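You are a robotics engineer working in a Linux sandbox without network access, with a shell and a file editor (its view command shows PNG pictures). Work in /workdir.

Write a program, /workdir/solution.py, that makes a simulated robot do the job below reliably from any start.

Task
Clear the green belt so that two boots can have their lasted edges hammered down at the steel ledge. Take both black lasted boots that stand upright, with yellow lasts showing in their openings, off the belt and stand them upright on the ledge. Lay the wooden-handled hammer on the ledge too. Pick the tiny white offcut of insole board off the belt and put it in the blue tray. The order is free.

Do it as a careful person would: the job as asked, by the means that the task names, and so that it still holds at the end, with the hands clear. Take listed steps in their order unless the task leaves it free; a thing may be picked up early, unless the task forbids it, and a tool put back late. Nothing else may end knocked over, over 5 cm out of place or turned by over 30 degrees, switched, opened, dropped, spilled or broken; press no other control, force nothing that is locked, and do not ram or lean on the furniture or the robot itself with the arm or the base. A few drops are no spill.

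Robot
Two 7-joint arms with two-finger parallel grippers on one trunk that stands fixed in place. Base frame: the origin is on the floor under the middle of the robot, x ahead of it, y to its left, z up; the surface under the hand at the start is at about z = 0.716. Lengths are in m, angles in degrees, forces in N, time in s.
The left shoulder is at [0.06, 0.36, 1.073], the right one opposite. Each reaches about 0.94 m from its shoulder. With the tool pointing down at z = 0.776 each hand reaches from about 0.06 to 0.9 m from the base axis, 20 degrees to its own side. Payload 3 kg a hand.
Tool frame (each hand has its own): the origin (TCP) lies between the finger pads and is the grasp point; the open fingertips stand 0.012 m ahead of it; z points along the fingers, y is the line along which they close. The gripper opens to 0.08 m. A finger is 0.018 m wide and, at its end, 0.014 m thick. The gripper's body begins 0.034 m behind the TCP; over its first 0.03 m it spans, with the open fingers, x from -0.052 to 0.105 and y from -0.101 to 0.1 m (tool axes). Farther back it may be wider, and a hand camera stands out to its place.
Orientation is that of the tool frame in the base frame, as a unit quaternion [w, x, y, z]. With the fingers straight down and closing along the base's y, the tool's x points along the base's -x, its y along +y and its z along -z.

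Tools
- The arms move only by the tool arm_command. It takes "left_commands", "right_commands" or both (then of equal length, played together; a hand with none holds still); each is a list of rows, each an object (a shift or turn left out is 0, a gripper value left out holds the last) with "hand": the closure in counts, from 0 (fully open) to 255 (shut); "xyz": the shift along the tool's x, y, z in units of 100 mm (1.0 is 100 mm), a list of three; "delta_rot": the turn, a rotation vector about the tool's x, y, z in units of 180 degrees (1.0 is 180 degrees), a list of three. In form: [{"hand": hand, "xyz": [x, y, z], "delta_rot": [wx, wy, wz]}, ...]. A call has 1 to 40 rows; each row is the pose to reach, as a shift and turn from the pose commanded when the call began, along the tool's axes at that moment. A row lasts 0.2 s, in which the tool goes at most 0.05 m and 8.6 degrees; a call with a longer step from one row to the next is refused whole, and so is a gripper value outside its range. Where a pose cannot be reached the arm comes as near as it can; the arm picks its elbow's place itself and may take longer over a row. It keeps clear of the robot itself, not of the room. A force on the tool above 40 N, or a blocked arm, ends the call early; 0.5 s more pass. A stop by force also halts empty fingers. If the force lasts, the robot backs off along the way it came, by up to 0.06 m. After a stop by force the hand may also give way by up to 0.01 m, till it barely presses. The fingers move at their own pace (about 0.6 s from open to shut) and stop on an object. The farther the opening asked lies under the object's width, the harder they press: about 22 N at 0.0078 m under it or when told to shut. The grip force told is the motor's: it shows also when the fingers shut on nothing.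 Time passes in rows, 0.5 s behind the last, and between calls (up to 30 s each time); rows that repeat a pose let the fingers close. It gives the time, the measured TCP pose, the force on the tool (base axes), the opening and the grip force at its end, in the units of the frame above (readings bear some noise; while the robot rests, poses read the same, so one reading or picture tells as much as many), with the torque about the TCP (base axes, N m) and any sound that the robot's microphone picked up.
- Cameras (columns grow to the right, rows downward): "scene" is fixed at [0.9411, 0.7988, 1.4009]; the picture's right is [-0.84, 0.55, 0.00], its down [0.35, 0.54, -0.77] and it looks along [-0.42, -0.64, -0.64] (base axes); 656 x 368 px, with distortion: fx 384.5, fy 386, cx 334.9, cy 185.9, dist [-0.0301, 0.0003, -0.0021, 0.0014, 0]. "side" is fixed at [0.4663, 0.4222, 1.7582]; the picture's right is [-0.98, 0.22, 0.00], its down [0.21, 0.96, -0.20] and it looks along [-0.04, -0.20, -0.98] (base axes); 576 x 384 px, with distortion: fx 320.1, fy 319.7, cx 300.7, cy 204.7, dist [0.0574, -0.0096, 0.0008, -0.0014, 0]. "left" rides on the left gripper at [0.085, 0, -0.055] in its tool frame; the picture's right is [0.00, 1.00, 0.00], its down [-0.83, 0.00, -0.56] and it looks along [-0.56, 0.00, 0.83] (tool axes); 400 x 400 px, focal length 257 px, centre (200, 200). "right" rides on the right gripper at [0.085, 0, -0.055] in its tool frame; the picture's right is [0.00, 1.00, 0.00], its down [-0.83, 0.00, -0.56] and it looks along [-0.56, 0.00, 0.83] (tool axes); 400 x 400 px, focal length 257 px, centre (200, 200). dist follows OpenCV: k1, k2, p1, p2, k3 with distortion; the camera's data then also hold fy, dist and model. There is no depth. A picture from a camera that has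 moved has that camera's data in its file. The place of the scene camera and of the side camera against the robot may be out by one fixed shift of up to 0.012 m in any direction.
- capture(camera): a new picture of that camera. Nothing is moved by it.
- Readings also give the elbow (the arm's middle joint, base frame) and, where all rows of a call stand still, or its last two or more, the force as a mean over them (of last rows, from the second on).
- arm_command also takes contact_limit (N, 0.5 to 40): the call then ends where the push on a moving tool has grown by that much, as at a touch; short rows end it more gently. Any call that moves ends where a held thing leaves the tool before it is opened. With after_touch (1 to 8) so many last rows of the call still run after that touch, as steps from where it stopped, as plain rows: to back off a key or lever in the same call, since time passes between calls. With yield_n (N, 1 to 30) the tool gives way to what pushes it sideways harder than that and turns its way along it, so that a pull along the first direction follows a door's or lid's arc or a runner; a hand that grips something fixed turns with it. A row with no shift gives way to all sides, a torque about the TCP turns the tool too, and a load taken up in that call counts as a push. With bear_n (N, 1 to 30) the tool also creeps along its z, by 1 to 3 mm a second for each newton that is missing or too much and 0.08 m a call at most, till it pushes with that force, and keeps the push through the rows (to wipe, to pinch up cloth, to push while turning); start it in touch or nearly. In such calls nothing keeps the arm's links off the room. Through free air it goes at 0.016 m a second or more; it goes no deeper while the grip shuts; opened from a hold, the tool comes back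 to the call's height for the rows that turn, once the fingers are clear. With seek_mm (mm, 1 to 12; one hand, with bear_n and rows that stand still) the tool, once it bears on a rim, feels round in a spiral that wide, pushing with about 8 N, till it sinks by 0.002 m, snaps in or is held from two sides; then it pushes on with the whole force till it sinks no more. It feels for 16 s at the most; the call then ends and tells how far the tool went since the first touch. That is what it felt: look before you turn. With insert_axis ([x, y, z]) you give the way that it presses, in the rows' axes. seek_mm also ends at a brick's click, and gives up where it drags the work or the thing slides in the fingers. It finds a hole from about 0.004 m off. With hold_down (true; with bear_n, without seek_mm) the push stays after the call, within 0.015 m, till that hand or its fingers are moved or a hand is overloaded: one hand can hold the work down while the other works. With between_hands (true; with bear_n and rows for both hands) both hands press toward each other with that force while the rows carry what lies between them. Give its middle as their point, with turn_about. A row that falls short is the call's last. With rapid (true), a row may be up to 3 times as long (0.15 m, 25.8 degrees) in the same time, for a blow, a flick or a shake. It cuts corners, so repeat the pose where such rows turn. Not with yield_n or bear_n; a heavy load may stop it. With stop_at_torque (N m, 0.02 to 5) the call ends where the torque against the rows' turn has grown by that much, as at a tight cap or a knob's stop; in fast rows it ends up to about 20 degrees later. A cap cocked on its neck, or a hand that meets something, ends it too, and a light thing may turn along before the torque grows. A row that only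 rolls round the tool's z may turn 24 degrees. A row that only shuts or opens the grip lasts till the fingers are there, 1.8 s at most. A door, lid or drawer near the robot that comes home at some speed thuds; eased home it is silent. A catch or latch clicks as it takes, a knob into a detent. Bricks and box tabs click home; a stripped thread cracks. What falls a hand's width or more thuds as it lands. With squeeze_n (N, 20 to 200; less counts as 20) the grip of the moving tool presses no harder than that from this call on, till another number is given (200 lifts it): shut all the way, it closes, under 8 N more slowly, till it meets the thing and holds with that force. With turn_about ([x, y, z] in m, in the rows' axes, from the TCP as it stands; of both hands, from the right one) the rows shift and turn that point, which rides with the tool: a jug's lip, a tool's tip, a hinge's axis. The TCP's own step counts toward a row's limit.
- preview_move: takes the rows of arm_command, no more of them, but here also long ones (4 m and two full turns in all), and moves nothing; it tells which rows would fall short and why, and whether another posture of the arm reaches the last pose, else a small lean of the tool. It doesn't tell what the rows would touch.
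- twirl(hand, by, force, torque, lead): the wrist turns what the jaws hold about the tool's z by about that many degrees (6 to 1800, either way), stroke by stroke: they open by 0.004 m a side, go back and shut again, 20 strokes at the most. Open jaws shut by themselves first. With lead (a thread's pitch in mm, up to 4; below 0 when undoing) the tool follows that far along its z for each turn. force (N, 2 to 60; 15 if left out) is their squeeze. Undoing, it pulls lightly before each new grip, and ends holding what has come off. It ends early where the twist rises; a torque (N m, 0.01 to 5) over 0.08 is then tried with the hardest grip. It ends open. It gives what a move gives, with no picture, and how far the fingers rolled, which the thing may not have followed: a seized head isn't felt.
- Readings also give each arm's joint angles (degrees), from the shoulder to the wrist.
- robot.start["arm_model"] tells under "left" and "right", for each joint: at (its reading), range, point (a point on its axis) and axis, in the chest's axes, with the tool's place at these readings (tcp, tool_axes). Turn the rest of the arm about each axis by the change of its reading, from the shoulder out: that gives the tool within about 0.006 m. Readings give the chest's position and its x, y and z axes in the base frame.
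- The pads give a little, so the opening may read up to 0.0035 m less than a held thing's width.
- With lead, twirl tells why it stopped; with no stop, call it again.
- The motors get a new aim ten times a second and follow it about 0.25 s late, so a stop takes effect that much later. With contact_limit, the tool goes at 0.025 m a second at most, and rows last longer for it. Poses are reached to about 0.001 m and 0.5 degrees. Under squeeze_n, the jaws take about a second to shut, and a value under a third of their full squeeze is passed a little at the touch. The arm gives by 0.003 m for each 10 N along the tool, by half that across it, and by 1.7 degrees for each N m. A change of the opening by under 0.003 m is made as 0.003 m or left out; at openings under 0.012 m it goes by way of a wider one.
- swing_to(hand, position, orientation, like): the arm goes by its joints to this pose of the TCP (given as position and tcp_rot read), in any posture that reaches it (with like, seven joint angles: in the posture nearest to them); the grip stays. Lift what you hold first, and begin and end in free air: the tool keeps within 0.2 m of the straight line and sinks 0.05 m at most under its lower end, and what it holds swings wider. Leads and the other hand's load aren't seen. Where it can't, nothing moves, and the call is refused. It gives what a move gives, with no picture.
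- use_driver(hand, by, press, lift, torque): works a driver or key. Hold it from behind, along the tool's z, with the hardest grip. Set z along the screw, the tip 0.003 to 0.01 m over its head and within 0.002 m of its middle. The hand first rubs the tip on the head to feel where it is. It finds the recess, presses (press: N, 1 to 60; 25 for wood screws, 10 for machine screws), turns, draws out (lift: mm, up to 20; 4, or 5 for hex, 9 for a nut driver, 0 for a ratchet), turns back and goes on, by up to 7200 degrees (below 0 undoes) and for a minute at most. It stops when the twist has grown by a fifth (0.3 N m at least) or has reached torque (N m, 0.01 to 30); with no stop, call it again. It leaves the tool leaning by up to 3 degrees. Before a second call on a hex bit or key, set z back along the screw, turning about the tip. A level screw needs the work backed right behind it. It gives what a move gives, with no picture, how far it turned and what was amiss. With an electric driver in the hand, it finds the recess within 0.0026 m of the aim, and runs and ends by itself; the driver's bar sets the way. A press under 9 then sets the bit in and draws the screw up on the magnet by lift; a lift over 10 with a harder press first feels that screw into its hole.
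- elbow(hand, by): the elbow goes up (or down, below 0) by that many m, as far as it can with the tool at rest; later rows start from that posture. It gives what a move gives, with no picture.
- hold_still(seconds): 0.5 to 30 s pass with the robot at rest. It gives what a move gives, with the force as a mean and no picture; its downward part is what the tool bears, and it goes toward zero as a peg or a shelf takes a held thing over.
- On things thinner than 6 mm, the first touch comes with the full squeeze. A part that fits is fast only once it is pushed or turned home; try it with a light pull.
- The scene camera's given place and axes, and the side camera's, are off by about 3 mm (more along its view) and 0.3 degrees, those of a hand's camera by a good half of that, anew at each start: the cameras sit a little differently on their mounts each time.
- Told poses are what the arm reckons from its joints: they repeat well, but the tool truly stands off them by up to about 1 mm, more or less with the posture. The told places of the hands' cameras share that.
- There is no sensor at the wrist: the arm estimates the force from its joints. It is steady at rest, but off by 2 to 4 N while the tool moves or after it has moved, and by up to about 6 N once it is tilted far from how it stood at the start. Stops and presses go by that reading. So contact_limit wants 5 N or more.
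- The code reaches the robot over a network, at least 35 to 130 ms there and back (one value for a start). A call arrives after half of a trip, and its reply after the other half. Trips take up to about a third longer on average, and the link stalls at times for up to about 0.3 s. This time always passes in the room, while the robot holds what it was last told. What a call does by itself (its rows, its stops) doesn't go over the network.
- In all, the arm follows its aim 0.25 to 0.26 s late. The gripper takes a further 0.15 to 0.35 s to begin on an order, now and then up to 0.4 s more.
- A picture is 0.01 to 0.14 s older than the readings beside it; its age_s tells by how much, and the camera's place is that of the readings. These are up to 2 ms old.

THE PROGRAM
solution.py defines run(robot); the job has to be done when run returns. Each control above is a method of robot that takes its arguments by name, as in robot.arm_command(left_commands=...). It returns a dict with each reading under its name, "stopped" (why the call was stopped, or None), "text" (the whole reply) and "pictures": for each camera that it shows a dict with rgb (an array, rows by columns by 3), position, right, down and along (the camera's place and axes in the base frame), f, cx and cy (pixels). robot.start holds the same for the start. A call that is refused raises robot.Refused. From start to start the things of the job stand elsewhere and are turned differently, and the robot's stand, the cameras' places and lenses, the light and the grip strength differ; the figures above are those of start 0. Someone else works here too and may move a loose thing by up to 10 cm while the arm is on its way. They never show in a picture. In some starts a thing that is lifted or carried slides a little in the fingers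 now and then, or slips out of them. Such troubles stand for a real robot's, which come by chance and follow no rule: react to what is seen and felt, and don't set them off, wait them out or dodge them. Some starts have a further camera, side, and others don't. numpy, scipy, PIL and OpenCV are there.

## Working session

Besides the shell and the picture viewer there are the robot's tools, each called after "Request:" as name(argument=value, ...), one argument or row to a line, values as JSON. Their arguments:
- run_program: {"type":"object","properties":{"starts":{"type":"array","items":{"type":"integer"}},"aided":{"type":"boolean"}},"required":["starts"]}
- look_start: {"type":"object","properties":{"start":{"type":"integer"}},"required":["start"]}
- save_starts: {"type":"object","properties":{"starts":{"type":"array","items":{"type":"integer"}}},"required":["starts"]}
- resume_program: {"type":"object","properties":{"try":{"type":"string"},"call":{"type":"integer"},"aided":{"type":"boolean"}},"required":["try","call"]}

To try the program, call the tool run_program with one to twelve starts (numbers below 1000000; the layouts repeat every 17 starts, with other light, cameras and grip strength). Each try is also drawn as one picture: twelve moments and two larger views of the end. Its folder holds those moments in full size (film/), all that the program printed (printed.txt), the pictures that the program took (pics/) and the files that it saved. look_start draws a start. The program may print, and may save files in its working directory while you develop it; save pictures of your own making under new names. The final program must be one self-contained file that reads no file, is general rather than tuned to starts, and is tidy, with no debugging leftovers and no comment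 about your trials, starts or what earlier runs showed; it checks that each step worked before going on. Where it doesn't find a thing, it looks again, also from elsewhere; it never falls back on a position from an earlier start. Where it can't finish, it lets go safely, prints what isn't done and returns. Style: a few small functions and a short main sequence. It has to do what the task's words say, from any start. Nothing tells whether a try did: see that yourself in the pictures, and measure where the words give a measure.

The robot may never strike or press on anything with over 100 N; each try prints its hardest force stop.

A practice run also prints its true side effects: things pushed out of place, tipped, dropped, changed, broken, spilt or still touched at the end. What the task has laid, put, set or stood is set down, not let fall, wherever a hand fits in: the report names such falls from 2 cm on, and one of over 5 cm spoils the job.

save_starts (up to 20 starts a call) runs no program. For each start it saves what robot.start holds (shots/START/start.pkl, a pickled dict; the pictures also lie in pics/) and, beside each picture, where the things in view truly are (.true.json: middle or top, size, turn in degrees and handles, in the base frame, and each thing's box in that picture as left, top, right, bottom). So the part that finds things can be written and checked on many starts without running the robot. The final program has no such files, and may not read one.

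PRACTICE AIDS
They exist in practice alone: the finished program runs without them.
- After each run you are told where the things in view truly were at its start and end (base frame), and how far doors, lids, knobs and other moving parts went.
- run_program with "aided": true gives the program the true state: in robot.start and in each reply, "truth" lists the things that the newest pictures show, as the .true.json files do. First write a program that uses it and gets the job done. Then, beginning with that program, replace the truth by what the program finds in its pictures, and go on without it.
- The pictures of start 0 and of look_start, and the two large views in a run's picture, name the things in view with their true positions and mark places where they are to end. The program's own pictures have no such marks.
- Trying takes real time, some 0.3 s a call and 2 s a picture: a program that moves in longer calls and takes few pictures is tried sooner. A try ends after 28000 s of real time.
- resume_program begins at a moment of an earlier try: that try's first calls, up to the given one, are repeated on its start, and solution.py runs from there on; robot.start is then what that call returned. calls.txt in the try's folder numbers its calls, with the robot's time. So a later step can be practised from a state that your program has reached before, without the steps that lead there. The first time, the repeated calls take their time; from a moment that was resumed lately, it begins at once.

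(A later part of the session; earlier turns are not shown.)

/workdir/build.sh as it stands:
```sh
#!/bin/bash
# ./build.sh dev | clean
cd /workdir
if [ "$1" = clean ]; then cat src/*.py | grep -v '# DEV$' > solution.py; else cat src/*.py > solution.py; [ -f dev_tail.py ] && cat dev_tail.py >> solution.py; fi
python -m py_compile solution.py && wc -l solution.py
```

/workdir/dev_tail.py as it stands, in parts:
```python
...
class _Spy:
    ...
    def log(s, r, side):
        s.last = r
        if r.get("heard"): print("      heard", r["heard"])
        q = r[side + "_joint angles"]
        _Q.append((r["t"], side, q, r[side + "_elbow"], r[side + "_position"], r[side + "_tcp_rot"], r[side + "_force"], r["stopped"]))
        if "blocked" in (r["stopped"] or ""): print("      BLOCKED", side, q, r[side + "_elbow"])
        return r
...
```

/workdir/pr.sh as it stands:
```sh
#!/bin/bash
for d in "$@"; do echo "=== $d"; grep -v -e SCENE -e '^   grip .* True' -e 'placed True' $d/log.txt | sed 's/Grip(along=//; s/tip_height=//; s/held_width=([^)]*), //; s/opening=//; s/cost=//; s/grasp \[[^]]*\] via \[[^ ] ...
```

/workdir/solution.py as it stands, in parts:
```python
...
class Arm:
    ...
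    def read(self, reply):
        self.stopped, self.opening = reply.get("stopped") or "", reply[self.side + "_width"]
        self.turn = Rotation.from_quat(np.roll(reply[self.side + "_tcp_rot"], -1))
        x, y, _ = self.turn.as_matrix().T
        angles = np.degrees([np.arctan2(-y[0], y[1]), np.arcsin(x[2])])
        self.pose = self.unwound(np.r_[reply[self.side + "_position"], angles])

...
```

Request:
run_program(
  starts=[102,103,104,105,106,107,108,109,110],
)

```text
start 102: the program ran to its end; ended at 334 s after 186 calls; force stops 0; side effects: none; picture: runs/021_start102/film.png
truly, at the start (base frame, m): insole offcut middle [0.769, 0.194, 0.717], turned -152.0 degrees; scrap tray middle [0.415, 0.109, 0.737], turned 90.0 degrees; shoe hammer middle [0.717, -0.022, 0.729], turned 105.0 degrees; steel ledge top [0.407, 0.15, 0.72], turned 0.0 degrees; lasted boot middle [0.613, 0.288, 0.779], turned 162.0 degrees; lasted boot middle [0.578, 0.507, 0.779], turned 101.0 degrees; lasting pincers middle [0.354, -0.086, 0.728], turned -97.0 degrees; green pincer handle middle [0.33, -0.076, 0.728], turned to 12.9 degrees (shut 0.0, open 32.0); line lamp switch middle [0.117, 0.536, 1.2], turned to 12.0 degrees (shut -12.0, open 12.0)
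truly, at the end (base frame, m): insole offcut middle [0.41, 0.111, 0.725], turned -160.0 degrees; scrap tray middle [0.415, 0.109, 0.737], turned 90.0 degrees; shoe hammer middle [0.463, -0.132, 0.733], turned 100.0 degrees; steel ledge top [0.407, 0.15, 0.72], turned 0.0 degrees; lasted boot middle [0.399, 0.481, 0.783], turned 121.0 degrees; lasted boot middle [0.43, 0.661, 0.783], turned 110.0 degrees; outer ball margin of the first open boot middle [0.347, -0.403, 0.799], turned to 72.0 degrees (shut 0.0, open 125.0); outer heel margin of the first open boot middle [0.346, -0.33, 0.79], turned to 72.0 degrees (shut 0.0, open 125.0); half-lasted boot middle [0.43, -0.381, 0.755], turned -89.0 degrees; line lamp switch middle [0.117, 0.536, 1.2], turned to 12.0 degrees (shut -12.0, open 12.0)
truly, parts that move: green pincer handle turns from 0 (shut) to 32 (open) degrees: 12.9 at the start, 12.9 to 12.9 on the way, 12.9 at the end; line lamp switch turns from -12 (shut) to 12 (open) degrees: 12 at the start, 12 to 12 on the way, 12 at the end; outer heel margin of the first open boot turns from 0 (shut) to 125 (open) degrees: 72 at the start, 72 to 72 on the way, 72 at the end; outer ball margin of the first open boot turns from 0 (shut) to 125 (open) degrees: 72 at the start, 72 to 72 on the way, 72 at the end; inner heel margin of the first open boot turns from 0 (shut) to 125 (open) degrees: 72 at the start, 72 to 72 on the way, 72 at the end
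Done.

start 103: the program ran to its end; ended at 271 s after 137 calls; force stops 0; side effects: none; picture: runs/021_start103/film.png
truly, at the start (base frame, m): insole offcut middle [0.603, 0.1, 0.717], turned 96.0 degrees; scrap tray middle [0.319, 0.164, 0.739], turned 42.0 degrees; shoe hammer middle [0.615, -0.004, 0.729], turned 7.0 degrees; steel ledge top [0.357, 0.15, 0.72], turned 0.0 degrees; lasted boot middle [0.606, 0.261, 0.779], turned -90.0 degrees; lasted boot middle [0.663, 0.484, 0.779], turned -23.0 degrees; lasting pincers middle [0.304, -0.086, 0.728], turned -97.0 degrees; green pincer handle middle [0.28, -0.076, 0.728], turned to 12.9 degrees (shut 0.0, open 32.0); outer heel margin of the first open boot middle [0.296, -0.33, 0.79], turned to 72.0 degrees (shut 0.0, open 125.0)
truly, at the end (base frame, m): insole offcut middle [0.317, 0.164, 0.727], turned 100.0 degrees; scrap tray middle [0.319, 0.164, 0.739], turned 42.0 degrees; shoe hammer middle [0.399, -0.009, 0.733], turned 100.0 degrees; steel ledge top [0.357, 0.15, 0.72], turned 0.0 degrees; lasted boot middle [0.398, 0.384, 0.783], turned -102.0 degrees; lasted boot middle [0.401, 0.643, 0.783], turned 90.0 degrees; outer ball margin of the first open boot middle [0.297, -0.403, 0.799], turned to 72.0 degrees (shut 0.0, open 125.0); half-lasted boot middle [0.38, -0.381, 0.755], turned -89.0 degrees; outer heel margin of the first open boot middle [0.296, -0.33, 0.79], turned to 72.0 degrees (shut 0.0, open 125.0); inner ball margin of the first open boot middle [0.291, -0.409, 0.731], turned to 72.0 degrees (shut 0.0, open 125.0); inner heel margin of the first open boot middle [0.291, -0.335, 0.73], turned to 72.0 degrees (shut 0.0, open 125.0); line lamp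 switch middle [0.067, 0.536, 1.2], turned to 12.0 degrees (shut -12.0, open 12.0)
truly, parts that move: green pincer handle turns from 0 (shut) to 32 (open) degrees: 12.9 at the start, 12.9 to 12.9 on the way, 12.9 at the end; outer heel margin of the first open boot turns from 0 (shut) to 125 (open) degrees: 72 at the start, 72 to 72 on the way, 72 at the end; line lamp switch turns from -12 (shut) to 12 (open) degrees: 12 at the start, 12 to 12 on the way, 12 at the end; outer ball margin of the first open boot turns from 0 (shut) to 125 (open) degrees: 72 at the start, 72 to 72 on the way, 72 at the end; inner ball margin of the first open boot turns from 0 (shut) to 125 (open) degrees: 72 at the start, 72 to 72 on the way, 72 at the end; inner heel margin of the first open boot turns from 0 (shut) to 125 (open) degrees: 72 at the start, 72 to 72 on the way, 72 at the end
Done.

start 104: the program ran to its end; ended at 411 s after 222 calls; force stops 0; side effects: none; picture: runs/021_start104/film.png
truly, at the start (base frame, m): insole offcut middle [0.757, 0.102, 0.717], turned 122.0 degrees; scrap tray middle [0.344, 0.287, 0.737], turned -119.0 degrees; shoe hammer middle [0.76, -0.016, 0.729], turned -176.0 degrees; steel ledge top [0.357, 0.15, 0.72], turned 0.0 degrees; lasted boot middle [0.545, 0.225, 0.779], turned -99.0 degrees; lasted boot middle [0.639, 0.454, 0.779], turned 23.0 degrees; lasting pincers middle [0.304, -0.086, 0.728], turned -97.0 degrees; flask cap middle [0.202, 0.522, 0.636], turned 0.0 degrees; green pincer handle middle [0.28, -0.076, 0.728], turned to 12.9 degrees (shut 0.0, open 32.0)
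truly, at the end (base frame, m): insole offcut middle [0.338, 0.264, 0.725], turned 160.0 degrees; scrap tray middle [0.344, 0.287, 0.737], turned -119.0 degrees; shoe hammer middle [0.392, 0.001, 0.733], turned 100.0 degrees; steel ledge top [0.357, 0.15, 0.72], turned 0.0 degrees; lasted boot middle [0.369, 0.463, 0.783], turned 131.0 degrees; lasted boot middle [0.4, 0.642, 0.783], turned 91.0 degrees; outer ball margin of the first open boot middle [0.297, -0.403, 0.799], turned to 72.0 degrees (shut 0.0, open 125.0); half-lasted boot middle [0.38, -0.381, 0.755], turned -89.0 degrees; outer heel margin of the first open boot middle [0.296, -0.33, 0.79], turned to 72.0 degrees (shut 0.0, open 125.0)
truly, parts that move: green pincer handle turns from 0 (shut) to 32 (open) degrees: 12.9 at the start, 12.9 to 12.9 on the way, 12.9 at the end; outer heel margin of the first open boot turns from 0 (shut) to 125 (open) degrees: 72 at the start, 72 to 72 on the way, 72 at the end; outer ball margin of the first open boot turns from 0 (shut) to 125 (open) degrees: 72 at the start, 72 to 72 on the way, 72 at the end
Done.

start 105: the program ran to its end; ended at 320 s after 165 calls; force stops 0; side effects: none; picture: runs/021_start105/film.png
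truly, at the start (base frame, m): insole offcut middle [0.73, 0.104, 0.717], turned 48.0 degrees; scrap tray middle [0.33, 0.176, 0.739], turned -46.0 degrees; shoe hammer middle [0.631, -0.036, 0.729], turned 28.0 degrees; steel ledge top [0.357, 0.15, 0.72], turned 0.0 degrees; lasted boot middle [0.579, 0.218, 0.779], turned -25.0 degrees; lasted boot middle [0.57, 0.436, 0.779], turned 34.0 degrees; lasting pincers middle [0.304, -0.086, 0.728], turned -97.0 degrees; green pincer handle middle [0.28, -0.076, 0.728], turned to 12.9 degrees (shut 0.0, open 32.0); outer heel margin of the first open boot middle [0.296, -0.33, 0.79], turned to 72.0 degrees (shut 0.0, open 125.0); half-lasted boot middle [0.38, -0.381, 0.755], turned -89.0 degrees
truly, at the end (base frame, m): insole offcut middle [0.323, 0.179, 0.727], turned -20.0 degrees; scrap tray middle [0.33, 0.176, 0.739], turned -46.0 degrees; shoe hammer middle [0.393, -0.133, 0.733], turned -100.0 degrees; steel ledge top [0.357, 0.15, 0.72], turned 0.0 degrees; lasted boot middle [0.4, 0.393, 0.783], turned -90.0 degrees; lasted boot middle [0.394, 0.651, 0.783], turned 91.0 degrees; outer ball margin of the first open boot middle [0.297, -0.403, 0.799], turned to 72.0 degrees (shut 0.0, open 125.0); half-lasted boot middle [0.38, -0.381, 0.755], turned -89.0 degrees; outer heel margin of the first open boot middle [0.296, -0.33, 0.79], turned to 72.0 degrees (shut 0.0, open 125.0); line lamp switch middle [0.067, 0.536, 1.2], turned to 12.0 degrees (shut -12.0, open 12.0)
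truly, parts that move: green pincer handle turns from 0 (shut) to 32 (open) degrees: 12.9 at the start, 12.9 to 12.9 on the way, 12.9 at the end; outer heel margin of the first open boot turns from 0 (shut) to 125 (open) degrees: 72 at the start, 72 to 72 on the way, 72 at the end; line lamp switch turns from -12 (shut) to 12 (open) degrees: 12 at the start, 12 to 12 on the way, 12 at the end; outer ball margin of the first open boot turns from 0 (shut) to 125 (open) degrees: 72 at the start, 72 to 72 on the way, 72 at the end
Done.

start 106: the program ran to its end; ended at 276 s after 138 calls; force stops 0; side effects: none; picture: runs/021_start106/film.png
truly, at the start (base frame, m): insole offcut middle [0.767, 0.116, 0.717], turned 63.0 degrees; scrap tray middle [0.38, 0.302, 0.737], turned 55.0 degrees; shoe hammer middle [0.697, -0.013, 0.729], turned -13.0 degrees; steel ledge top [0.407, 0.15, 0.72], turned 0.0 degrees; lasted boot middle [0.623, 0.217, 0.779], turned 28.0 degrees; lasted boot middle [0.738, 0.467, 0.779], turned 30.0 degrees; lasting pincers middle [0.354, -0.086, 0.728], turned -97.0 degrees; green pincer handle middle [0.33, -0.076, 0.728], turned to 12.9 degrees (shut 0.0, open 32.0); outer heel margin of the first open boot middle [0.346, -0.33, 0.79], turned to 72.0 degrees (shut 0.0, open 125.0); half-lasted boot middle [0.43, -0.381, 0.755], turned -89.0 degrees; outer ball margin of the first open boot middle [0.347, -0.403, 0.799], turned to 72.0 degrees (shut 0.0, open 125.0); flask cap middle [0.252, 0.522, 0.636], turned 0.0 degrees
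truly, at the end (base frame, m): insole offcut middle [0.379, 0.304, 0.725], turned 40.0 degrees; scrap tray middle [0.38, 0.302, 0.737], turned 54.0 degrees; shoe hammer middle [0.449, 0.135, 0.733], turned -110.0 degrees; steel ledge top [0.407, 0.15, 0.72], turned 0.0 degrees; lasted boot middle [0.405, 0.474, 0.783], turned 131.0 degrees; lasted boot middle [0.442, 0.657, 0.783], turned 90.0 degrees; outer ball margin of the first open boot middle [0.347, -0.403, 0.799], turned to 72.0 degrees (shut 0.0, open 125.0); outer heel margin of the first open boot middle [0.346, -0.33, 0.79], turned to 72.0 degrees (shut 0.0, open 125.0); half-lasted boot middle [0.43, -0.381, 0.755], turned -89.0 degrees
truly, parts that move: green pincer handle turns from 0 (shut) to 32 (open) degrees: 12.9 at the start, 12.9 to 12.9 on the way, 12.9 at the end; outer heel margin of the first open boot turns from 0 (shut) to 125 (open) degrees: 72 at the start, 72 to 72 on the way, 72 at the end; outer ball margin of the first open boot turns from 0 (shut) to 125 (open) degrees: 72 at the start, 72 to 72 on the way, 72 at the end; inner heel margin of the first open boot turns from 0 (shut) to 125 (open) degrees: 72 at the start, 72 to 72 on the way, 72 at the end
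Done.

start 107: the program ran to its end; ended at 349 s after 190 calls; force stops 1, the hardest at 40 N; side effects: none; picture: runs/021_start107/film.png
truly, at the start (base frame, m): insole offcut middle [0.498, 0.081, 0.717], turned -76.0 degrees; scrap tray middle [0.339, 0.166, 0.739], turned 122.0 degrees; shoe hammer middle [0.729, -0.097, 0.729], turned 123.0 degrees; steel ledge top [0.357, 0.15, 0.72], turned 0.0 degrees; lasted boot middle [0.577, 0.28, 0.779], turned -169.0 degrees; lasted boot middle [0.632, 0.47, 0.779], turned 29.0 degrees; line lamp switch middle [0.067, 0.536, 1.2], turned to 12.0 degrees (shut -12.0, open 12.0); lasting pincers middle [0.304, -0.086, 0.728], turned -97.0 degrees
truly, at the end (base frame, m): insole offcut middle [0.334, 0.167, 0.727], turned -60.0 degrees; scrap tray middle [0.339, 0.166, 0.739], turned 122.0 degrees; shoe hammer middle [0.385, -0.062, 0.733], turned -90.0 degrees; steel ledge top [0.357, 0.15, 0.72], turned 0.0 degrees; lasted boot middle [0.361, 0.425, 0.783], turned -128.0 degrees; lasted boot middle [0.393, 0.656, 0.783], turned 91.0 degrees; outer ball margin of the first open boot middle [0.297, -0.403, 0.799], turned to 72.0 degrees (shut 0.0, open 125.0); half-lasted boot middle [0.38, -0.381, 0.755], turned -89.0 degrees; outer heel margin of the first open boot middle [0.296, -0.33, 0.79], turned to 72.0 degrees (shut 0.0, open 125.0)
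truly, parts that move: line lamp switch turns from -12 (shut) to 12 (open) degrees: 12 at the start, 12 to 12 on the way, 12 at the end; outer heel margin of the first open boot turns from 0 (shut) to 125 (open) degrees: 72 at the start, 72 to 72 on the way, 72 at the end; outer ball margin of the first open boot turns from 0 (shut) to 125 (open) degrees: 72 at the start, 72 to 72 on the way, 72 at the end; green pincer handle turns from 0 (shut) to 32 (open) degrees: 12.9 at the start, 12.9 to 12.9 on the way, 12.9 at the end
Done.

start 108: the program ran to its end; ended at 257 s after 137 calls; force stops 0; side effects: none; picture: runs/021_start108/film.png
truly, at the start (base frame, m): insole offcut middle [0.619, 0.09, 0.717], turned -118.0 degrees; scrap tray middle [0.371, 0.203, 0.739], turned 101.0 degrees; shoe hammer middle [0.719, -0.008, 0.729], turned 85.0 degrees; steel ledge top [0.407, 0.15, 0.72], turned 0.0 degrees; lasted boot middle [0.704, 0.235, 0.779], turned -45.0 degrees; lasted boot middle [0.598, 0.477, 0.779], turned 54.0 degrees; lasting pincers middle [0.354, -0.086, 0.728], turned -97.0 degrees; green pincer handle middle [0.33, -0.076, 0.728], turned to 12.9 degrees (shut 0.0, open 32.0); outer heel margin of the first open boot middle [0.346, -0.33, 0.79], turned to 72.0 degrees (shut 0.0, open 125.0); half-lasted boot middle [0.43, -0.381, 0.755], turned -89.0 degrees
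truly, at the end (base frame, m): insole offcut middle [0.37, 0.203, 0.727], turned -120.0 degrees; scrap tray middle [0.371, 0.203, 0.739], turned 101.0 degrees; shoe hammer middle [0.431, -0.01, 0.733], turned 90.0 degrees; steel ledge top [0.407, 0.15, 0.72], turned 0.0 degrees; lasted boot middle [0.407, 0.454, 0.783], turned -60.0 degrees; lasted boot middle [0.443, 0.662, 0.783], turned 90.0 degrees; outer ball margin of the first open boot middle [0.347, -0.403, 0.799], turned to 72.0 degrees (shut 0.0, open 125.0); outer heel margin of the first open boot middle [0.346, -0.33, 0.79], turned to 72.0 degrees (shut 0.0, open 125.0); half-lasted boot middle [0.43, -0.381, 0.755], turned -89.0 degrees
truly, parts that move: green pincer handle turns from 0 (shut) to 32 (open) degrees: 12.9 at the start, 12.9 to 12.9 on the way, 12.9 at the end; outer heel margin of the first open boot turns from 0 (shut) to 125 (open) degrees: 72 at the start, 72 to 72 on the way, 72 at the end; outer ball margin of the first open boot turns from 0 (shut) to 125 (open) degrees: 72 at the start, 72 to 72 on the way, 72 at the end; inner heel margin of the first open boot turns from 0 (shut) to 125 (open) degrees: 72 at the start, 72 to 72 on the way, 72 at the end
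Done.

start 109: the program ran to its end; ended at 254 s after 137 calls; force stops 0; side effects: none; picture: runs/021_start109/film.png
truly, at the start (base frame, m): insole offcut middle [0.525, 0.138, 0.717], turned -78.0 degrees; scrap tray middle [0.373, 0.217, 0.737], turned 141.0 degrees; shoe hammer middle [0.73, 0.015, 0.729], turned -171.0 degrees; steel ledge top [0.357, 0.2, 0.72], turned 0.0 degrees; lasted boot middle [0.664, 0.361, 0.779], turned 10.0 degrees; lasted boot middle [0.594, 0.548, 0.779], turned 134.0 degrees; lasting pincers middle [0.304, -0.036, 0.728], turned -97.0 degrees; green pincer handle middle [0.28, -0.026, 0.728], turned to 12.9 degrees (shut 0.0, open 32.0); outer heel margin of the first open boot middle [0.296, -0.28, 0.79], turned to 72.0 degrees (shut 0.0, open 125.0); flask cap middle [0.202, 0.572, 0.636], turned 0.0 degrees
truly, at the end (base frame, m): insole offcut middle [0.371, 0.217, 0.725], turned -80.0 degrees; scrap tray middle [0.373, 0.217, 0.737], turned 141.0 degrees; shoe hammer middle [0.402, -0.077, 0.733], turned -100.0 degrees; steel ledge top [0.357, 0.2, 0.72], turned 0.0 degrees; lasted boot middle [0.358, 0.5, 0.783], turned 131.0 degrees; lasted boot middle [0.367, 0.667, 0.783], turned 121.0 degrees; outer ball margin of the first open boot middle [0.297, -0.353, 0.799], turned to 72.0 degrees (shut 0.0, open 125.0); half-lasted boot middle [0.38, -0.331, 0.755], turned -89.0 degrees; outer heel margin of the first open boot middle [0.296, -0.28, 0.79], turned to 72.0 degrees (shut 0.0, open 125.0)
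truly, parts that move: green pincer handle turns from 0 (shut) to 32 (open) degrees: 12.9 at the start, 12.9 to 12.9 on the way, 12.9 at the end; outer heel margin of the first open boot turns from 0 (shut) to 125 (open) degrees: 72 at the start, 72 to 72 on the way, 72 at the end; outer ball margin of the first open boot turns from 0 (shut) to 125 (open) degrees: 72 at the start, 72 to 72 on the way, 72 at the end
Done.

start 110: the program ran to its end; ended at 262 s after 139 calls; force stops 0; side effects: none; picture: runs/021_start110/film.png
truly, at the start (base frame, m): insole offcut middle [0.788, 0.034, 0.717], turned -44.0 degrees; scrap tray middle [0.399, 0.255, 0.739], turned -170.0 degrees; shoe hammer middle [0.626, -0.054, 0.729], turned 54.0 degrees; steel ledge top [0.407, 0.15, 0.72], turned 0.0 degrees; lasted boot middle [0.63, 0.18, 0.779], turned 23.0 degrees; lasted boot middle [0.628, 0.466, 0.779], turned 81.0 degrees; lasting pincers middle [0.354, -0.086, 0.728], turned -97.0 degrees; green pincer handle middle [0.33, -0.076, 0.728], turned to 12.9 degrees (shut 0.0, open 32.0); outer heel margin of the first open boot middle [0.346, -0.33, 0.79], turned to 72.0 degrees (shut 0.0, open 125.0); half-lasted boot middle [0.43, -0.381, 0.755], turned -89.0 degrees
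truly, at the end (base frame, m): insole offcut middle [0.396, 0.263, 0.727], turned -40.0 degrees; scrap tray middle [0.399, 0.255, 0.739], turned -170.0 degrees; shoe hammer middle [0.432, -0.008, 0.733], turned 90.0 degrees; steel ledge top [0.407, 0.15, 0.72], turned 0.0 degrees; lasted boot middle [0.408, 0.482, 0.783], turned 121.0 degrees; lasted boot middle [0.421, 0.662, 0.783], turned 120.0 degrees; outer ball margin of the first open boot middle [0.347, -0.403, 0.799], turned to 72.0 degrees (shut 0.0, open 125.0); outer heel margin of the first open boot middle [0.346, -0.33, 0.79], turned to 72.0 degrees (shut 0.0, open 125.0); half-lasted boot middle [0.43, -0.381, 0.755], turned -89.0 degrees
truly, parts that move: green pincer handle turns from 0 (shut) to 32 (open) degrees: 12.9 at the start, 12.9 to 12.9 on the way, 12.9 at the end; outer heel margin of the first open boot turns from 0 (shut) to 125 (open) degrees: 72 at the start, 72 to 72 on the way, 72 at the end; outer ball margin of the first open boot turns from 0 (shut) to 125 (open) degrees: 72 at the start, 72 to 72 on the way, 72 at the end; inner heel margin of the first open boot turns from 0 (shut) to 125 (open) degrees: 72 at the start, 72 to 72 on the way, 72 at the end
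Done.
```

```bash
cd /workdir && grep -v -E '^[0-9]+ [0-9.]+ s (arm_command|swing_to|capture)$' runs/021_start107/calls.txt | head -30; awk '{printf "%s:%s:%s ", $1,$2,substr($4,1,1)}' runs/021_start107/calls.txt; echo; ls runs/021_start107/pics | grep png | tr '\n' ' '
```

```text
1:1.7:s 2:3.6:s 3:3.7:c 4:5.7:s 5:5.8:c 6:7.1:s 7:7.2:c 8:9.8:s 9:12.1:s 10:12.1:c 11:14.9:s 12:14.9:c 13:23.1:s 14:29.2:s 15:29.3:c 16:30.9:a 17:31.0:c 18:31.8:a 19:35.8:a 20:37.1:a 21:37.2:c 22:39.1:a 23:40.9:a 24:43.1:a 25:44.7:a 26:46.2:a 27:47.2:a 28:50.1:s 29:52.0:s 30:52.1:c 31:54.1:s 32:54.2:c 33:55.5:s 34:55.6:c 35:58.2:s 36:59.9:s 37:59.9:c 38:61.9:s 39:62.0:c 40:69.7:s 41:75.2:s 42:75.3:c 43:76.9:a 44:77.0:c 45:77.8:a 46:81.8:a 47:83.2:a 48:83.2:c 49:85.3:a 50:87.1:a 51:87.9:a 52:90.9:a 53:93.1:a 54:96.2:a 55:97.5:a 56:99.2:a 57:100.3:a 58:103.1:s 59:104.9:s 60:105.0:c 61:107.0:s 62:107.1:c 63:109.2:s 64:109.3:c 65:112.5:s 66:114.8:s 67:114.8:c 68:117.6:s 69:117.6:c 70:125.0:s 71:128.3:s 72:128.3:c 73:130.0:a 74:130.0:c 75:130.9:a 76:134.8:a 77:136.2:a 78:136.3:c 79:138.2:a 80:139.9:a 81:140.7:a 82:144.9:a 83:147.1:a 84:150.2:a 85:151.6:a 86:153.1:a 87:154.3:a 88:156.6:s 89:159.2:s 90:159.2:c 91:161.1:s 92:161.2:c 93:162.6:s 94:162.6:c 95:165.8:s 96:167.4:s 97:167.4:c 98:169.6:s 99:169.6:c 100:178.2:s 101:179.9:a 102:183.5:s 103:183.6:c 104:186.1:a 105:186.2:c 106:187.0:a 107:191.0:a 108:192.2:a 109:192.2:c 110:193.6:a 111:195.2:a 112:196.0:a 113:201.5:a 114:203.1:a 115:206.0:a 116:207.2:a 117:208.7:a 118:210.3:a 119:213.1:s 120:214.3:a 121:214.3:c 122:217.0:s 123:217.1:c 124:219.2:s 125:219.3:c 126:222.5:s 127:224.1:s 128:224.1:c 129:226.1:s 130:226.3:c 131:234.5:s 132:238.7:a 133:241.6:s 134:241.7:c 135:244.7:a 136:244.7:c 137:246.1:a 138:249.8:a 139:251.7:a 140:252.9:a 141:253.8:a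 142:255.0:a 143:256.6:a 144:258.2:a 145:261.8:s 146:263.6:s 147:263.7:c 148:266.4:s 149:266.4:c 150:267.8:s 151:267.9:c 152:271.1:s 153:272.6:s 154:274.0:a 155:274.1:c 156:276.0:s 157:276.1:c 158:285.2:s 159:292.7:a 160:295.4:s 161:295.5:c 162:298.4:a 163:298.5:c 164:299.8:a 165:303.8:a 166:306.0:a 167:307.2:a 168:309.1:a 169:309.9:a 170:312.9:a 171:312.9:c 172:315.8:a 173:318.9:a 174:319.6:a 175:320.6:a 176:322.3:a 177:323.9:a 178:326.6:s 179:328.2:a 180:328.2:c 181:330.9:s 182:330.9:c 183:332.3:s 184:332.3:c 185:335.5:s 186:337.8:s 187:337.9:c 188:340.7:s 189:340.7:c 190:348.8:s 
000_left.png 000_right.png 000_scene.png 000_side.png 003_right.png 006_right.png 008_right.png 012_left.png 014_left.png 019_left.png 021_left.png 026_left.png 038_right.png 040_right.png 042_right.png 046_left.png 048_left.png 053_left.png 055_left.png 060_left.png 076_right.png 078_right.png 080_right.png 084_left.png 086_left.png 090_left.png 092_left.png 097_left.png 111_right.png 113_right.png 116_right.png 119_left.png 121_left.png 126_right.png 128_right.png 133_right.png 147_right.png 149_right.png 151_right.png 154_left.png 157_left.png 162_left.png 164_left.png 176_right.png 179_right.png 181_right.png 185_left.png 187_left.png 192_right.png 194_right.png 203_right.png 213_right.png 215_right.png 217_right.png 221_left.png 223_left.png 
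```

View /workdir/runs/021_start107/film.png

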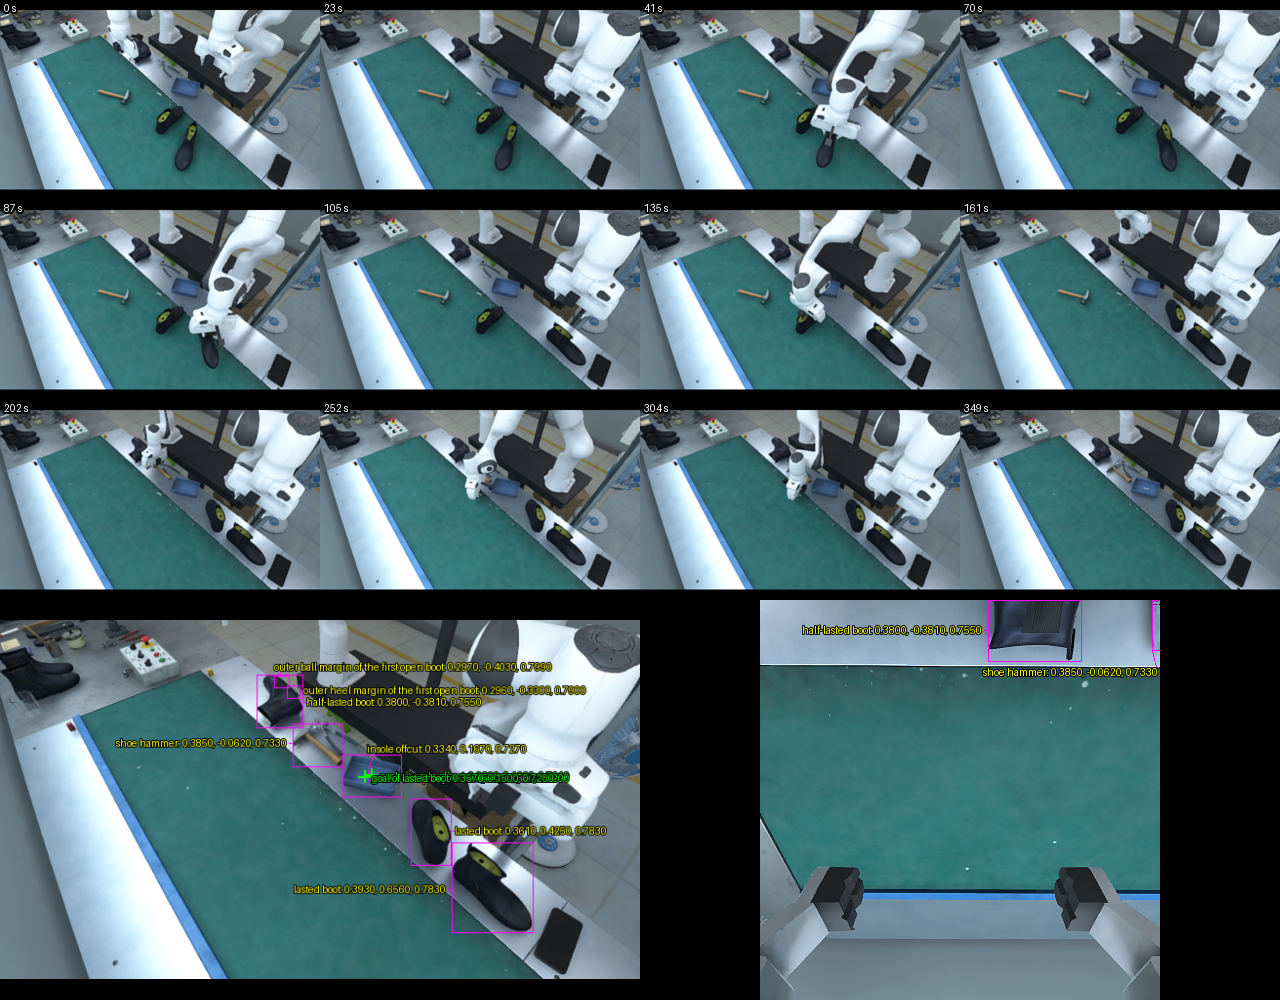

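```bash
cd /workdir && cp solution.py v/clean_v1.py && python - <<'E'
s=open('dev_tail.py').read()
s=s.replace('''        if "blocked" in''','''        if r["stopped"] and "as much as" not in r["stopped"] and "left the tool" not in r["stopped"]: print("      STOP t=%.0f" % r["t"], r["stopped"][:160], r[side + "_position"], r[side + "_force"], r[side + "_width"])
        if "blocked" in''')
open('dev_tail.py','w').write(s)
E
./build.sh dev
```

```text
852 solution.py
```

Request:
resume_program(
  try="runs/021_start107",
  call=118,
  aided=true,
)

```text
start 107: the program ran to its end; ended at 292 s after 45 calls; force stops 0; side effects: none; picture: runs/022_start107/film.png
truly, at the start (base frame, m): insole offcut middle [0.498, 0.081, 0.717], turned -76.0 degrees; scrap tray middle [0.339, 0.166, 0.739], turned 122.0 degrees; shoe hammer middle [0.729, -0.097, 0.729], turned 123.0 degrees; steel ledge top [0.357, 0.15, 0.72], turned 0.0 degrees; lasted boot middle [0.577, 0.28, 0.779], turned -169.0 degrees; lasted boot middle [0.632, 0.47, 0.779], turned 29.0 degrees; line lamp switch middle [0.067, 0.536, 1.2], turned to 12.0 degrees (shut -12.0, open 12.0); lasting pincers middle [0.304, -0.086, 0.728], turned -97.0 degrees
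truly, at the end (base frame, m): insole offcut middle [0.335, 0.165, 0.727], turned -95.0 degrees; scrap tray middle [0.339, 0.166, 0.739], turned 122.0 degrees; shoe hammer middle [0.385, -0.062, 0.733], turned -90.0 degrees; steel ledge top [0.357, 0.15, 0.72], turned 0.0 degrees; lasted boot middle [0.361, 0.425, 0.783], turned -128.0 degrees; lasted boot middle [0.393, 0.656, 0.783], turned 91.0 degrees; outer ball margin of the first open boot middle [0.297, -0.403, 0.799], turned to 72.0 degrees (shut 0.0, open 125.0); half-lasted boot middle [0.38, -0.381, 0.755], turned -89.0 degrees; outer heel margin of the first open boot middle [0.296, -0.33, 0.79], turned to 72.0 degrees (shut 0.0, open 125.0)
truly, parts that move: line lamp switch turns from -12 (shut) to 12 (open) degrees: 12 at the start, 12 to 12 on the way, 12 at the end; outer heel margin of the first open boot turns from 0 (shut) to 125 (open) degrees: 72 at the start, 72 to 72 on the way, 72 at the end; outer ball margin of the first open boot turns from 0 (shut) to 125 (open) degrees: 72 at the start, 72 to 72 on the way, 72 at the end; green pincer handle turns from 0 (shut) to 32 (open) degrees: 12.9 at the start, 12.9 to 12.9 on the way, 12.9 at the end
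      ~ boot [0.361, 0.425, 0.783] -128.0 0
      ~ boot [0.393, 0.656, 0.783] 91.0 0
['Done.'] t 292.0 elbow y max 0.3711 j4 max 134.8
```

```bash
cd /workdir && cat > solution.py <<'E'
def run(robot):
    s = robot.start
    print(s.get("stopped"))
    for k in ("t", "left_position", "left_tcp_rot", "left_force", "left_width", "left_gripper_force", "left_joint angles"): print(k, s[k])
E
```

```text
(no output)
```

Request:
resume_program(
  try="runs/021_start107",
  call=139,
  aided=true,
)

```text
start 107: the program ran to its end; ended at 252 s after 0 calls; force stops 0; side effects: none; picture: runs/023_start107/film.png
truly, at the start (base frame, m): insole offcut middle [0.498, 0.081, 0.717], turned -76.0 degrees; scrap tray middle [0.339, 0.166, 0.739], turned 122.0 degrees; shoe hammer middle [0.729, -0.097, 0.729], turned 123.0 degrees; steel ledge top [0.357, 0.15, 0.72], turned 0.0 degrees; lasted boot middle [0.577, 0.28, 0.779], turned -169.0 degrees; lasted boot middle [0.632, 0.47, 0.779], turned 29.0 degrees; line lamp switch middle [0.067, 0.536, 1.2], turned to 12.0 degrees (shut -12.0, open 12.0); lasting pincers middle [0.304, -0.086, 0.728], turned -97.0 degrees
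truly, at the end (base frame, m): insole offcut middle [0.498, 0.081, 0.717], turned -76.0 degrees; scrap tray middle [0.339, 0.166, 0.739], turned 122.0 degrees; shoe hammer middle [0.385, -0.062, 0.733], turned -90.0 degrees; steel ledge top [0.357, 0.15, 0.72], turned 0.0 degrees; lasted boot middle [0.361, 0.425, 0.783], turned -128.0 degrees; lasted boot middle [0.393, 0.656, 0.783], turned 91.0 degrees; lasting pincers middle [0.304, -0.086, 0.728], turned -97.0 degrees; green pincer handle middle [0.28, -0.076, 0.728], turned to 12.9 degrees (shut 0.0, open 32.0); outer ball margin of the first open boot middle [0.297, -0.403, 0.799], turned to 72.0 degrees (shut 0.0, open 125.0); half-lasted boot middle [0.38, -0.381, 0.755], turned -89.0 degrees; outer heel margin of the first open boot middle [0.296, -0.33, 0.79], turned to 72.0 degrees (shut 0.0, open 125.0)
truly, parts that move: line lamp switch turns from -12 (shut) to 12 (open) degrees: 12 at the start, 12 to 12 on the way, 12 at the end; green pincer handle turns from 0 (shut) to 32 (open) degrees: 12.9 at the start, 12.9 to 12.9 on the way, 12.9 at the end; outer heel margin of the first open boot turns from 0 (shut) to 125 (open) degrees: 72 at the start, 72 to 72 on the way, 72 at the end; outer ball margin of the first open boot turns from 0 (shut) to 125 (open) degrees: 72 at the start, 72 to 72 on the way, 72 at the end
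stopped in row 7 (left hand): the force on the tool changed by as much as was asked; the commanded pose now lies on the row's line, as far along as the tool got
t 251.7
left_position [0.4986, 0.0812, 0.7307]
left_tcp_rot [-0.072, 0.507, 0.858, 0.044]
left_force [0.3, -0.3, -0.7]
left_width 0.0324
left_gripper_force 0.0
left_joint angles [45.1, 36.8, -10.7, 123.6, 4.5, 29.0, -29.2]
```

Request:
resume_program(
  try="runs/021_start107",
  call=140,
  aided=true,
)

```text
start 107: the program ran to its end; ended at 253 s after 0 calls; force stops 0; side effects: insole offcut is still touched; picture: runs/024_start107/film.png
truly, at the start (base frame, m): insole offcut middle [0.498, 0.081, 0.717], turned -76.0 degrees; scrap tray middle [0.339, 0.166, 0.739], turned 122.0 degrees; shoe hammer middle [0.729, -0.097, 0.729], turned 123.0 degrees; steel ledge top [0.357, 0.15, 0.72], turned 0.0 degrees; lasted boot middle [0.577, 0.28, 0.779], turned -169.0 degrees; lasted boot middle [0.632, 0.47, 0.779], turned 29.0 degrees; line lamp switch middle [0.067, 0.536, 1.2], turned to 12.0 degrees (shut -12.0, open 12.0); lasting pincers middle [0.304, -0.086, 0.728], turned -97.0 degrees
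truly, at the end (base frame, m): insole offcut middle [0.504, 0.083, 0.717], turned -65.0 degrees; scrap tray middle [0.339, 0.166, 0.739], turned 122.0 degrees; shoe hammer middle [0.385, -0.062, 0.733], turned -90.0 degrees; steel ledge top [0.357, 0.15, 0.72], turned 0.0 degrees; lasted boot middle [0.361, 0.425, 0.783], turned -128.0 degrees; lasted boot middle [0.393, 0.656, 0.783], turned 91.0 degrees; lasting pincers middle [0.304, -0.086, 0.728], turned -97.0 degrees; green pincer handle middle [0.28, -0.076, 0.728], turned to 12.9 degrees (shut 0.0, open 32.0); outer ball margin of the first open boot middle [0.297, -0.403, 0.799], turned to 72.0 degrees (shut 0.0, open 125.0); half-lasted boot middle [0.38, -0.381, 0.755], turned -89.0 degrees; outer heel margin of the first open boot middle [0.296, -0.33, 0.79], turned to 72.0 degrees (shut 0.0, open 125.0)
truly, parts that move: line lamp switch turns from -12 (shut) to 12 (open) degrees: 12 at the start, 12 to 12 on the way, 12 at the end; green pincer handle turns from 0 (shut) to 32 (open) degrees: 12.9 at the start, 12.9 to 12.9 on the way, 12.9 at the end; outer ball margin of the first open boot turns from 0 (shut) to 125 (open) degrees: 72 at the start, 72 to 72 on the way, 72 at the end; outer heel margin of the first open boot turns from 0 (shut) to 125 (open) degrees: 72 at the start, 72 to 72 on the way, 72 at the end
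None
t 252.9
left_position [0.4981, 0.0806, 0.7323]
left_tcp_rot [-0.072, 0.507, 0.858, 0.044]
left_force [-2.4, -0.7, 4.2]
left_width 0.0
left_gripper_force 15.5
left_joint angles [45.2, 36.5, -10.7, 123.7, 4.5, 29.1, -29.2]
```

```bash
cd /workdir && ./build.sh dev; ls runs/021_start107; cat runs/021_start107/printed.txt
```

```text
852 solution.py
calls.txt
film
film.png
pics
printed.txt
solution.py
Done.
```

Request:
run_program(
  starts=[107],
  aided=true,
)

```text
start 107: the program ran to its end; ended at 327 s after 186 calls; force stops 0; side effects: none; picture: runs/025_start107/film.png
truly, at the start (base frame, m): insole offcut middle [0.498, 0.081, 0.717], turned -76.0 degrees; scrap tray middle [0.339, 0.166, 0.739], turned 122.0 degrees; shoe hammer middle [0.729, -0.097, 0.729], turned 123.0 degrees; steel ledge top [0.357, 0.15, 0.72], turned 0.0 degrees; lasted boot middle [0.577, 0.28, 0.779], turned -169.0 degrees; lasted boot middle [0.632, 0.47, 0.779], turned 29.0 degrees; line lamp switch middle [0.067, 0.536, 1.2], turned to 12.0 degrees (shut -12.0, open 12.0); lasting pincers middle [0.304, -0.086, 0.728], turned -97.0 degrees
truly, at the end (base frame, m): insole offcut middle [0.335, 0.167, 0.727], turned -95.0 degrees; scrap tray middle [0.339, 0.166, 0.739], turned 122.0 degrees; shoe hammer middle [0.385, -0.062, 0.733], turned -90.0 degrees; steel ledge top [0.357, 0.15, 0.72], turned 0.0 degrees; lasted boot middle [0.368, 0.417, 0.783], turned -120.0 degrees; lasted boot middle [0.392, 0.656, 0.783], turned 91.0 degrees; outer ball margin of the first open boot middle [0.297, -0.403, 0.799], turned to 72.0 degrees (shut 0.0, open 125.0); half-lasted boot middle [0.38, -0.381, 0.755], turned -89.0 degrees;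 outer heel margin of the first open boot middle [0.296, -0.33, 0.79], turned to 72.0 degrees (shut 0.0, open 125.0)
truly, parts that move: line lamp switch turns from -12 (shut) to 12 (open) degrees: 12 at the start, 12 to 12 on the way, 12 at the end; outer heel margin of the first open boot turns from 0 (shut) to 125 (open) degrees: 72 at the start, 72 to 72 on the way, 72 at the end; outer ball margin of the first open boot turns from 0 (shut) to 125 (open) degrees: 72 at the start, 72 to 72 on the way, 72 at the end; green pincer handle turns from 0 (shut) to 32 (open) degrees: 12.9 at the start, 12.9 to 12.9 on the way, 12.9 at the end
      ~ boot [0.577, 0.28, 0.779] -169.0 0
      ~ boot [0.632, 0.47, 0.779] 29.0 0
['Done.'] t 327.4 elbow y max 0.4201 j4 max 164.6
```

```bash
cd /workdir && ./pr.sh runs/025_*
```

```text
=== runs/025_start107
PLAN 4.9 ('boot', 'left', -0.022, 0.08, turn=180, 0.08, 0, pitch=10)) [ 0.63 0.47 0.716 27.87 ] via z[0.851 -152.13 10. ] place [ 0.392 0.634 0.813 -90. 10. ]
 set [-0.0003 -0.0002 0.0008 -0.0735 0.1394]
 ~ boot [0.392, 0.656, 0.783] 91.0 0
PLAN 8.5 ('boot', 'left', -0.022, 0.08, turn=180, 0.08, 0, pitch=10)) [ 0.574 0.278 0.716 190.74 ] via z[0.851 10.74 10. ] place [ 0.374 0.439 0.813 -50. 10. ]
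 ~ boot [0.584, 0.209, 0.779] -174.0 0
 approach failed
PLAN 8.7 ('boot', 'left', -0.022, 0.08, turn=180, 0.08, 0, pitch=10)) [ 0.58 0.207 0.716 184.77 ] via z[0.851 4.77 10. ] place [ 0.379 0.435 0.813 60. 10. ]
 set [-0.0002 -0.0003 0.002 -0.1044 -0.0622]
 ~ boot [0.368, 0.417, 0.783] -120.0 0
PLAN 5.8 ('hammer', 'right', 0.052, 0.0035, turn=180, 0.05, 0, pitch=10)) [ 0.734 -0.094 0.716 122.722] via z[0.767 -57.278 10. ] place [ 0.376 -0.148 0.737 90. 10. ]
 .. short right [ 0.542 -0.098 0.766 15.723 9.895] [ 0.376 -0.148 0.767 90. 10. ] stopped in row 13 (right hand): the held thing left the tool; 
 placed False holds False 0.0
 ~ shoe hammer [0.623, -0.095, 0.729] -175.0 3
PLAN 4.4 ('hammer', 'right', 0.052, 0.0035, turn=180, 0.05, 0, pitch=0)) [ 0.618 -0.086 0.716 -175.007] via z[0.766 4.993 0. ] place [ 0.376 -0.116 0.735 90. 0. ]
 set [ 0.0002 -0.0001 0.003 0.3243 0.2433]
 ~ shoe hammer [0.385, -0.062, 0.733] -90.0 3
PLAN 4.8 ('offcut', 'right', 0, 0, turn=-15, 0.022, 1.75, pitch=0)) [ 0.495 0.08 0.716 104.464] via z[0.781 89.464 0. ] place [ 0.335 0.165 0.737 85. 0. ]
 ~ insole offcut [0.336, 0.167, 0.771] -95.0 1
 set [-0.0005 -0. 0.0002 -0.1904 0.162 ]
 ~ insole offcut [0.335, 0.167, 0.727] -95.0 1
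Done.
```

```bash
cd /workdir && cat > solution.py <<'E'
def run(robot):
    s = robot.start
    print(s.get("stopped"))
    for side in ("left", "right"): print(side, *[s[side + k] for k in ("_position", "_force", "_width")])
E
```

```text
(no output)
```

Request:
resume_program(
  try="runs/021_start107",
  call=173,
  aided=true,
)

```text
start 107: the program ran to its end; ended at 319 s after 0 calls; force stops 1, the hardest at 40 N; side effects: insole offcut is still touched; picture: runs/026_start107/film.png
truly, at the start (base frame, m): insole offcut middle [0.498, 0.081, 0.717], turned -76.0 degrees; scrap tray middle [0.339, 0.166, 0.739], turned 122.0 degrees; shoe hammer middle [0.729, -0.097, 0.729], turned 123.0 degrees; steel ledge top [0.357, 0.15, 0.72], turned 0.0 degrees; lasted boot middle [0.577, 0.28, 0.779], turned -169.0 degrees; lasted boot middle [0.632, 0.47, 0.779], turned 29.0 degrees; line lamp switch middle [0.067, 0.536, 1.2], turned to 12.0 degrees (shut -12.0, open 12.0); lasting pincers middle [0.304, -0.086, 0.728], turned -97.0 degrees
truly, at the end (base frame, m): insole offcut middle [0.334, 0.167, 0.727], turned -60.0 degrees; scrap tray middle [0.339, 0.166, 0.739], turned 122.0 degrees; shoe hammer middle [0.385, -0.062, 0.733], turned -90.0 degrees; steel ledge top [0.357, 0.15, 0.72], turned 0.0 degrees; lasted boot middle [0.361, 0.425, 0.783], turned -128.0 degrees; lasted boot middle [0.393, 0.656, 0.783], turned 91.0 degrees; green pincer handle middle [0.28, -0.076, 0.728], turned to 12.9 degrees (shut 0.0, open 32.0); lasting pincers middle [0.304, -0.086, 0.728], turned -97.0 degrees; flask cap middle [0.202, 0.522, 0.636], turned 0.0 degrees
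truly, parts that move: line lamp switch turns from -12 (shut) to 12 (open) degrees: 12 at the start, 12 to 12 on the way, 12 at the end; green pincer handle turns from 0 (shut) to 32 (open) degrees: 12.9 at the start, 12.9 to 12.9 on the way, 12.9 at the end; outer ball margin of the first open boot turns from 0 (shut) to 125 (open) degrees: 72 at the start, 72 to 72 on the way, 72 at the end; outer heel margin of the first open boot turns from 0 (shut) to 125 (open) degrees: 72 at the start, 72 to 72 on the way, 72 at the end
stopped in row 13 (right hand): the force on the tool changed by as much as was asked; the commanded pose now lies on the row's line, as far along as the tool got
left [0.5001, 0.5801, 1.1004] [0.9, -0.7, 0.0] 0.08
right [0.3353, 0.1655, 0.7375] [0.3, 0.1, -1.8] 0.009
```

Request:
resume_program(
  try="runs/021_start107",
  call=24,
  aided=true,
)

```text
start 107: the program ran to its end; ended at 43 s after 0 calls; force stops 0; side effects: none; picture: runs/027_start107/film.png
truly, at the start (base frame, m): insole offcut middle [0.498, 0.081, 0.717], turned -76.0 degrees; scrap tray middle [0.339, 0.166, 0.739], turned 122.0 degrees; shoe hammer middle [0.729, -0.097, 0.729], turned 123.0 degrees; steel ledge top [0.357, 0.15, 0.72], turned 0.0 degrees; lasted boot middle [0.577, 0.28, 0.779], turned -169.0 degrees; lasted boot middle [0.632, 0.47, 0.779], turned 29.0 degrees; line lamp switch middle [0.067, 0.536, 1.2], turned to 12.0 degrees (shut -12.0, open 12.0); lasting pincers middle [0.304, -0.086, 0.728], turned -97.0 degrees
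truly, at the end (base frame, m): insole offcut middle [0.498, 0.081, 0.717], turned -76.0 degrees; scrap tray middle [0.339, 0.166, 0.739], turned 122.0 degrees; shoe hammer middle [0.729, -0.097, 0.729], turned 123.0 degrees; steel ledge top [0.357, 0.15, 0.72], turned 0.0 degrees; lasted boot middle [0.577, 0.28, 0.779], turned -169.0 degrees; lasted boot middle [0.553, 0.531, 0.779], turned 57.0 degrees; mobile phone middle [0.36, 0.83, 0.724], turned 100.0 degrees; outer ball margin of the first open boot middle [0.297, -0.403, 0.799], turned to 72.0 degrees (shut 0.0, open 125.0); half-lasted boot middle [0.38, -0.381, 0.755], turned -89.0 degrees; outer heel margin of the first open boot middle [0.296, -0.33, 0.79], turned to 72.0 degrees (shut 0.0, open 125.0)
truly, parts that move: line lamp switch turns from -12 (shut) to 12 (open) degrees: 12 at the start, 12 to 12 on the way, 12 at the end; outer heel margin of the first open boot turns from 0 (shut) to 125 (open) degrees: 72 at the start, 72 to 72 on the way, 72 at the end; outer ball margin of the first open boot turns from 0 (shut) to 125 (open) degrees: 72 at the start, 72 to 72 on the way, 72 at the end
stopped in row 9 (left hand): the held thing left the tool; the commanded pose is now the measured one
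left [0.5087, 0.5378, 0.8518] [0.6, -0.5, 0.1] 0.025
right [0.4997, -0.4203, 1.0997] [0.2, -0.5, -0.5] 0.08
```

Request:
resume_program(
  try="runs/021_start107",
  call=167,
  aided=true,
)

```text
start 107: the program ran to its end; ended at 307 s after 0 calls; force stops 1, the hardest at 40 N; side effects: insole offcut is still touched; picture: runs/028_start107/film.png
truly, at the start (base frame, m): insole offcut middle [0.498, 0.081, 0.717], turned -76.0 degrees; scrap tray middle [0.339, 0.166, 0.739], turned 122.0 degrees; shoe hammer middle [0.729, -0.097, 0.729], turned 123.0 degrees; steel ledge top [0.357, 0.15, 0.72], turned 0.0 degrees; lasted boot middle [0.577, 0.28, 0.779], turned -169.0 degrees; lasted boot middle [0.632, 0.47, 0.779], turned 29.0 degrees; line lamp switch middle [0.067, 0.536, 1.2], turned to 12.0 degrees (shut -12.0, open 12.0); lasting pincers middle [0.304, -0.086, 0.728], turned -97.0 degrees
truly, at the end (base frame, m): insole offcut middle [0.505, 0.083, 0.718], turned -67.0 degrees; scrap tray middle [0.339, 0.166, 0.739], turned 122.0 degrees; shoe hammer middle [0.385, -0.062, 0.733], turned -90.0 degrees; steel ledge top [0.357, 0.15, 0.72], turned 0.0 degrees; lasted boot middle [0.361, 0.425, 0.783], turned -128.0 degrees; lasted boot middle [0.393, 0.656, 0.783], turned 91.0 degrees; lasting pincers middle [0.304, -0.086, 0.728], turned -97.0 degrees; green pincer handle middle [0.28, -0.076, 0.728], turned to 12.9 degrees (shut 0.0, open 32.0)
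truly, parts that move: line lamp switch turns from -12 (shut) to 12 (open) degrees: 12 at the start, 12 to 12 on the way, 12 at the end; green pincer handle turns from 0 (shut) to 32 (open) degrees: 12.9 at the start, 12.9 to 12.9 on the way, 12.9 at the end; outer ball margin of the first open boot turns from 0 (shut) to 125 (open) degrees: 72 at the start, 72 to 72 on the way, 72 at the end; outer heel margin of the first open boot turns from 0 (shut) to 125 (open) degrees: 72 at the start, 72 to 72 on the way, 72 at the end
None
left [0.5001, 0.5802, 1.1004] [1.1, 0.5, 0.7] 0.08
right [0.5051, 0.081, 0.7283] [0.4, 0.0, -0.1] 0.009
```

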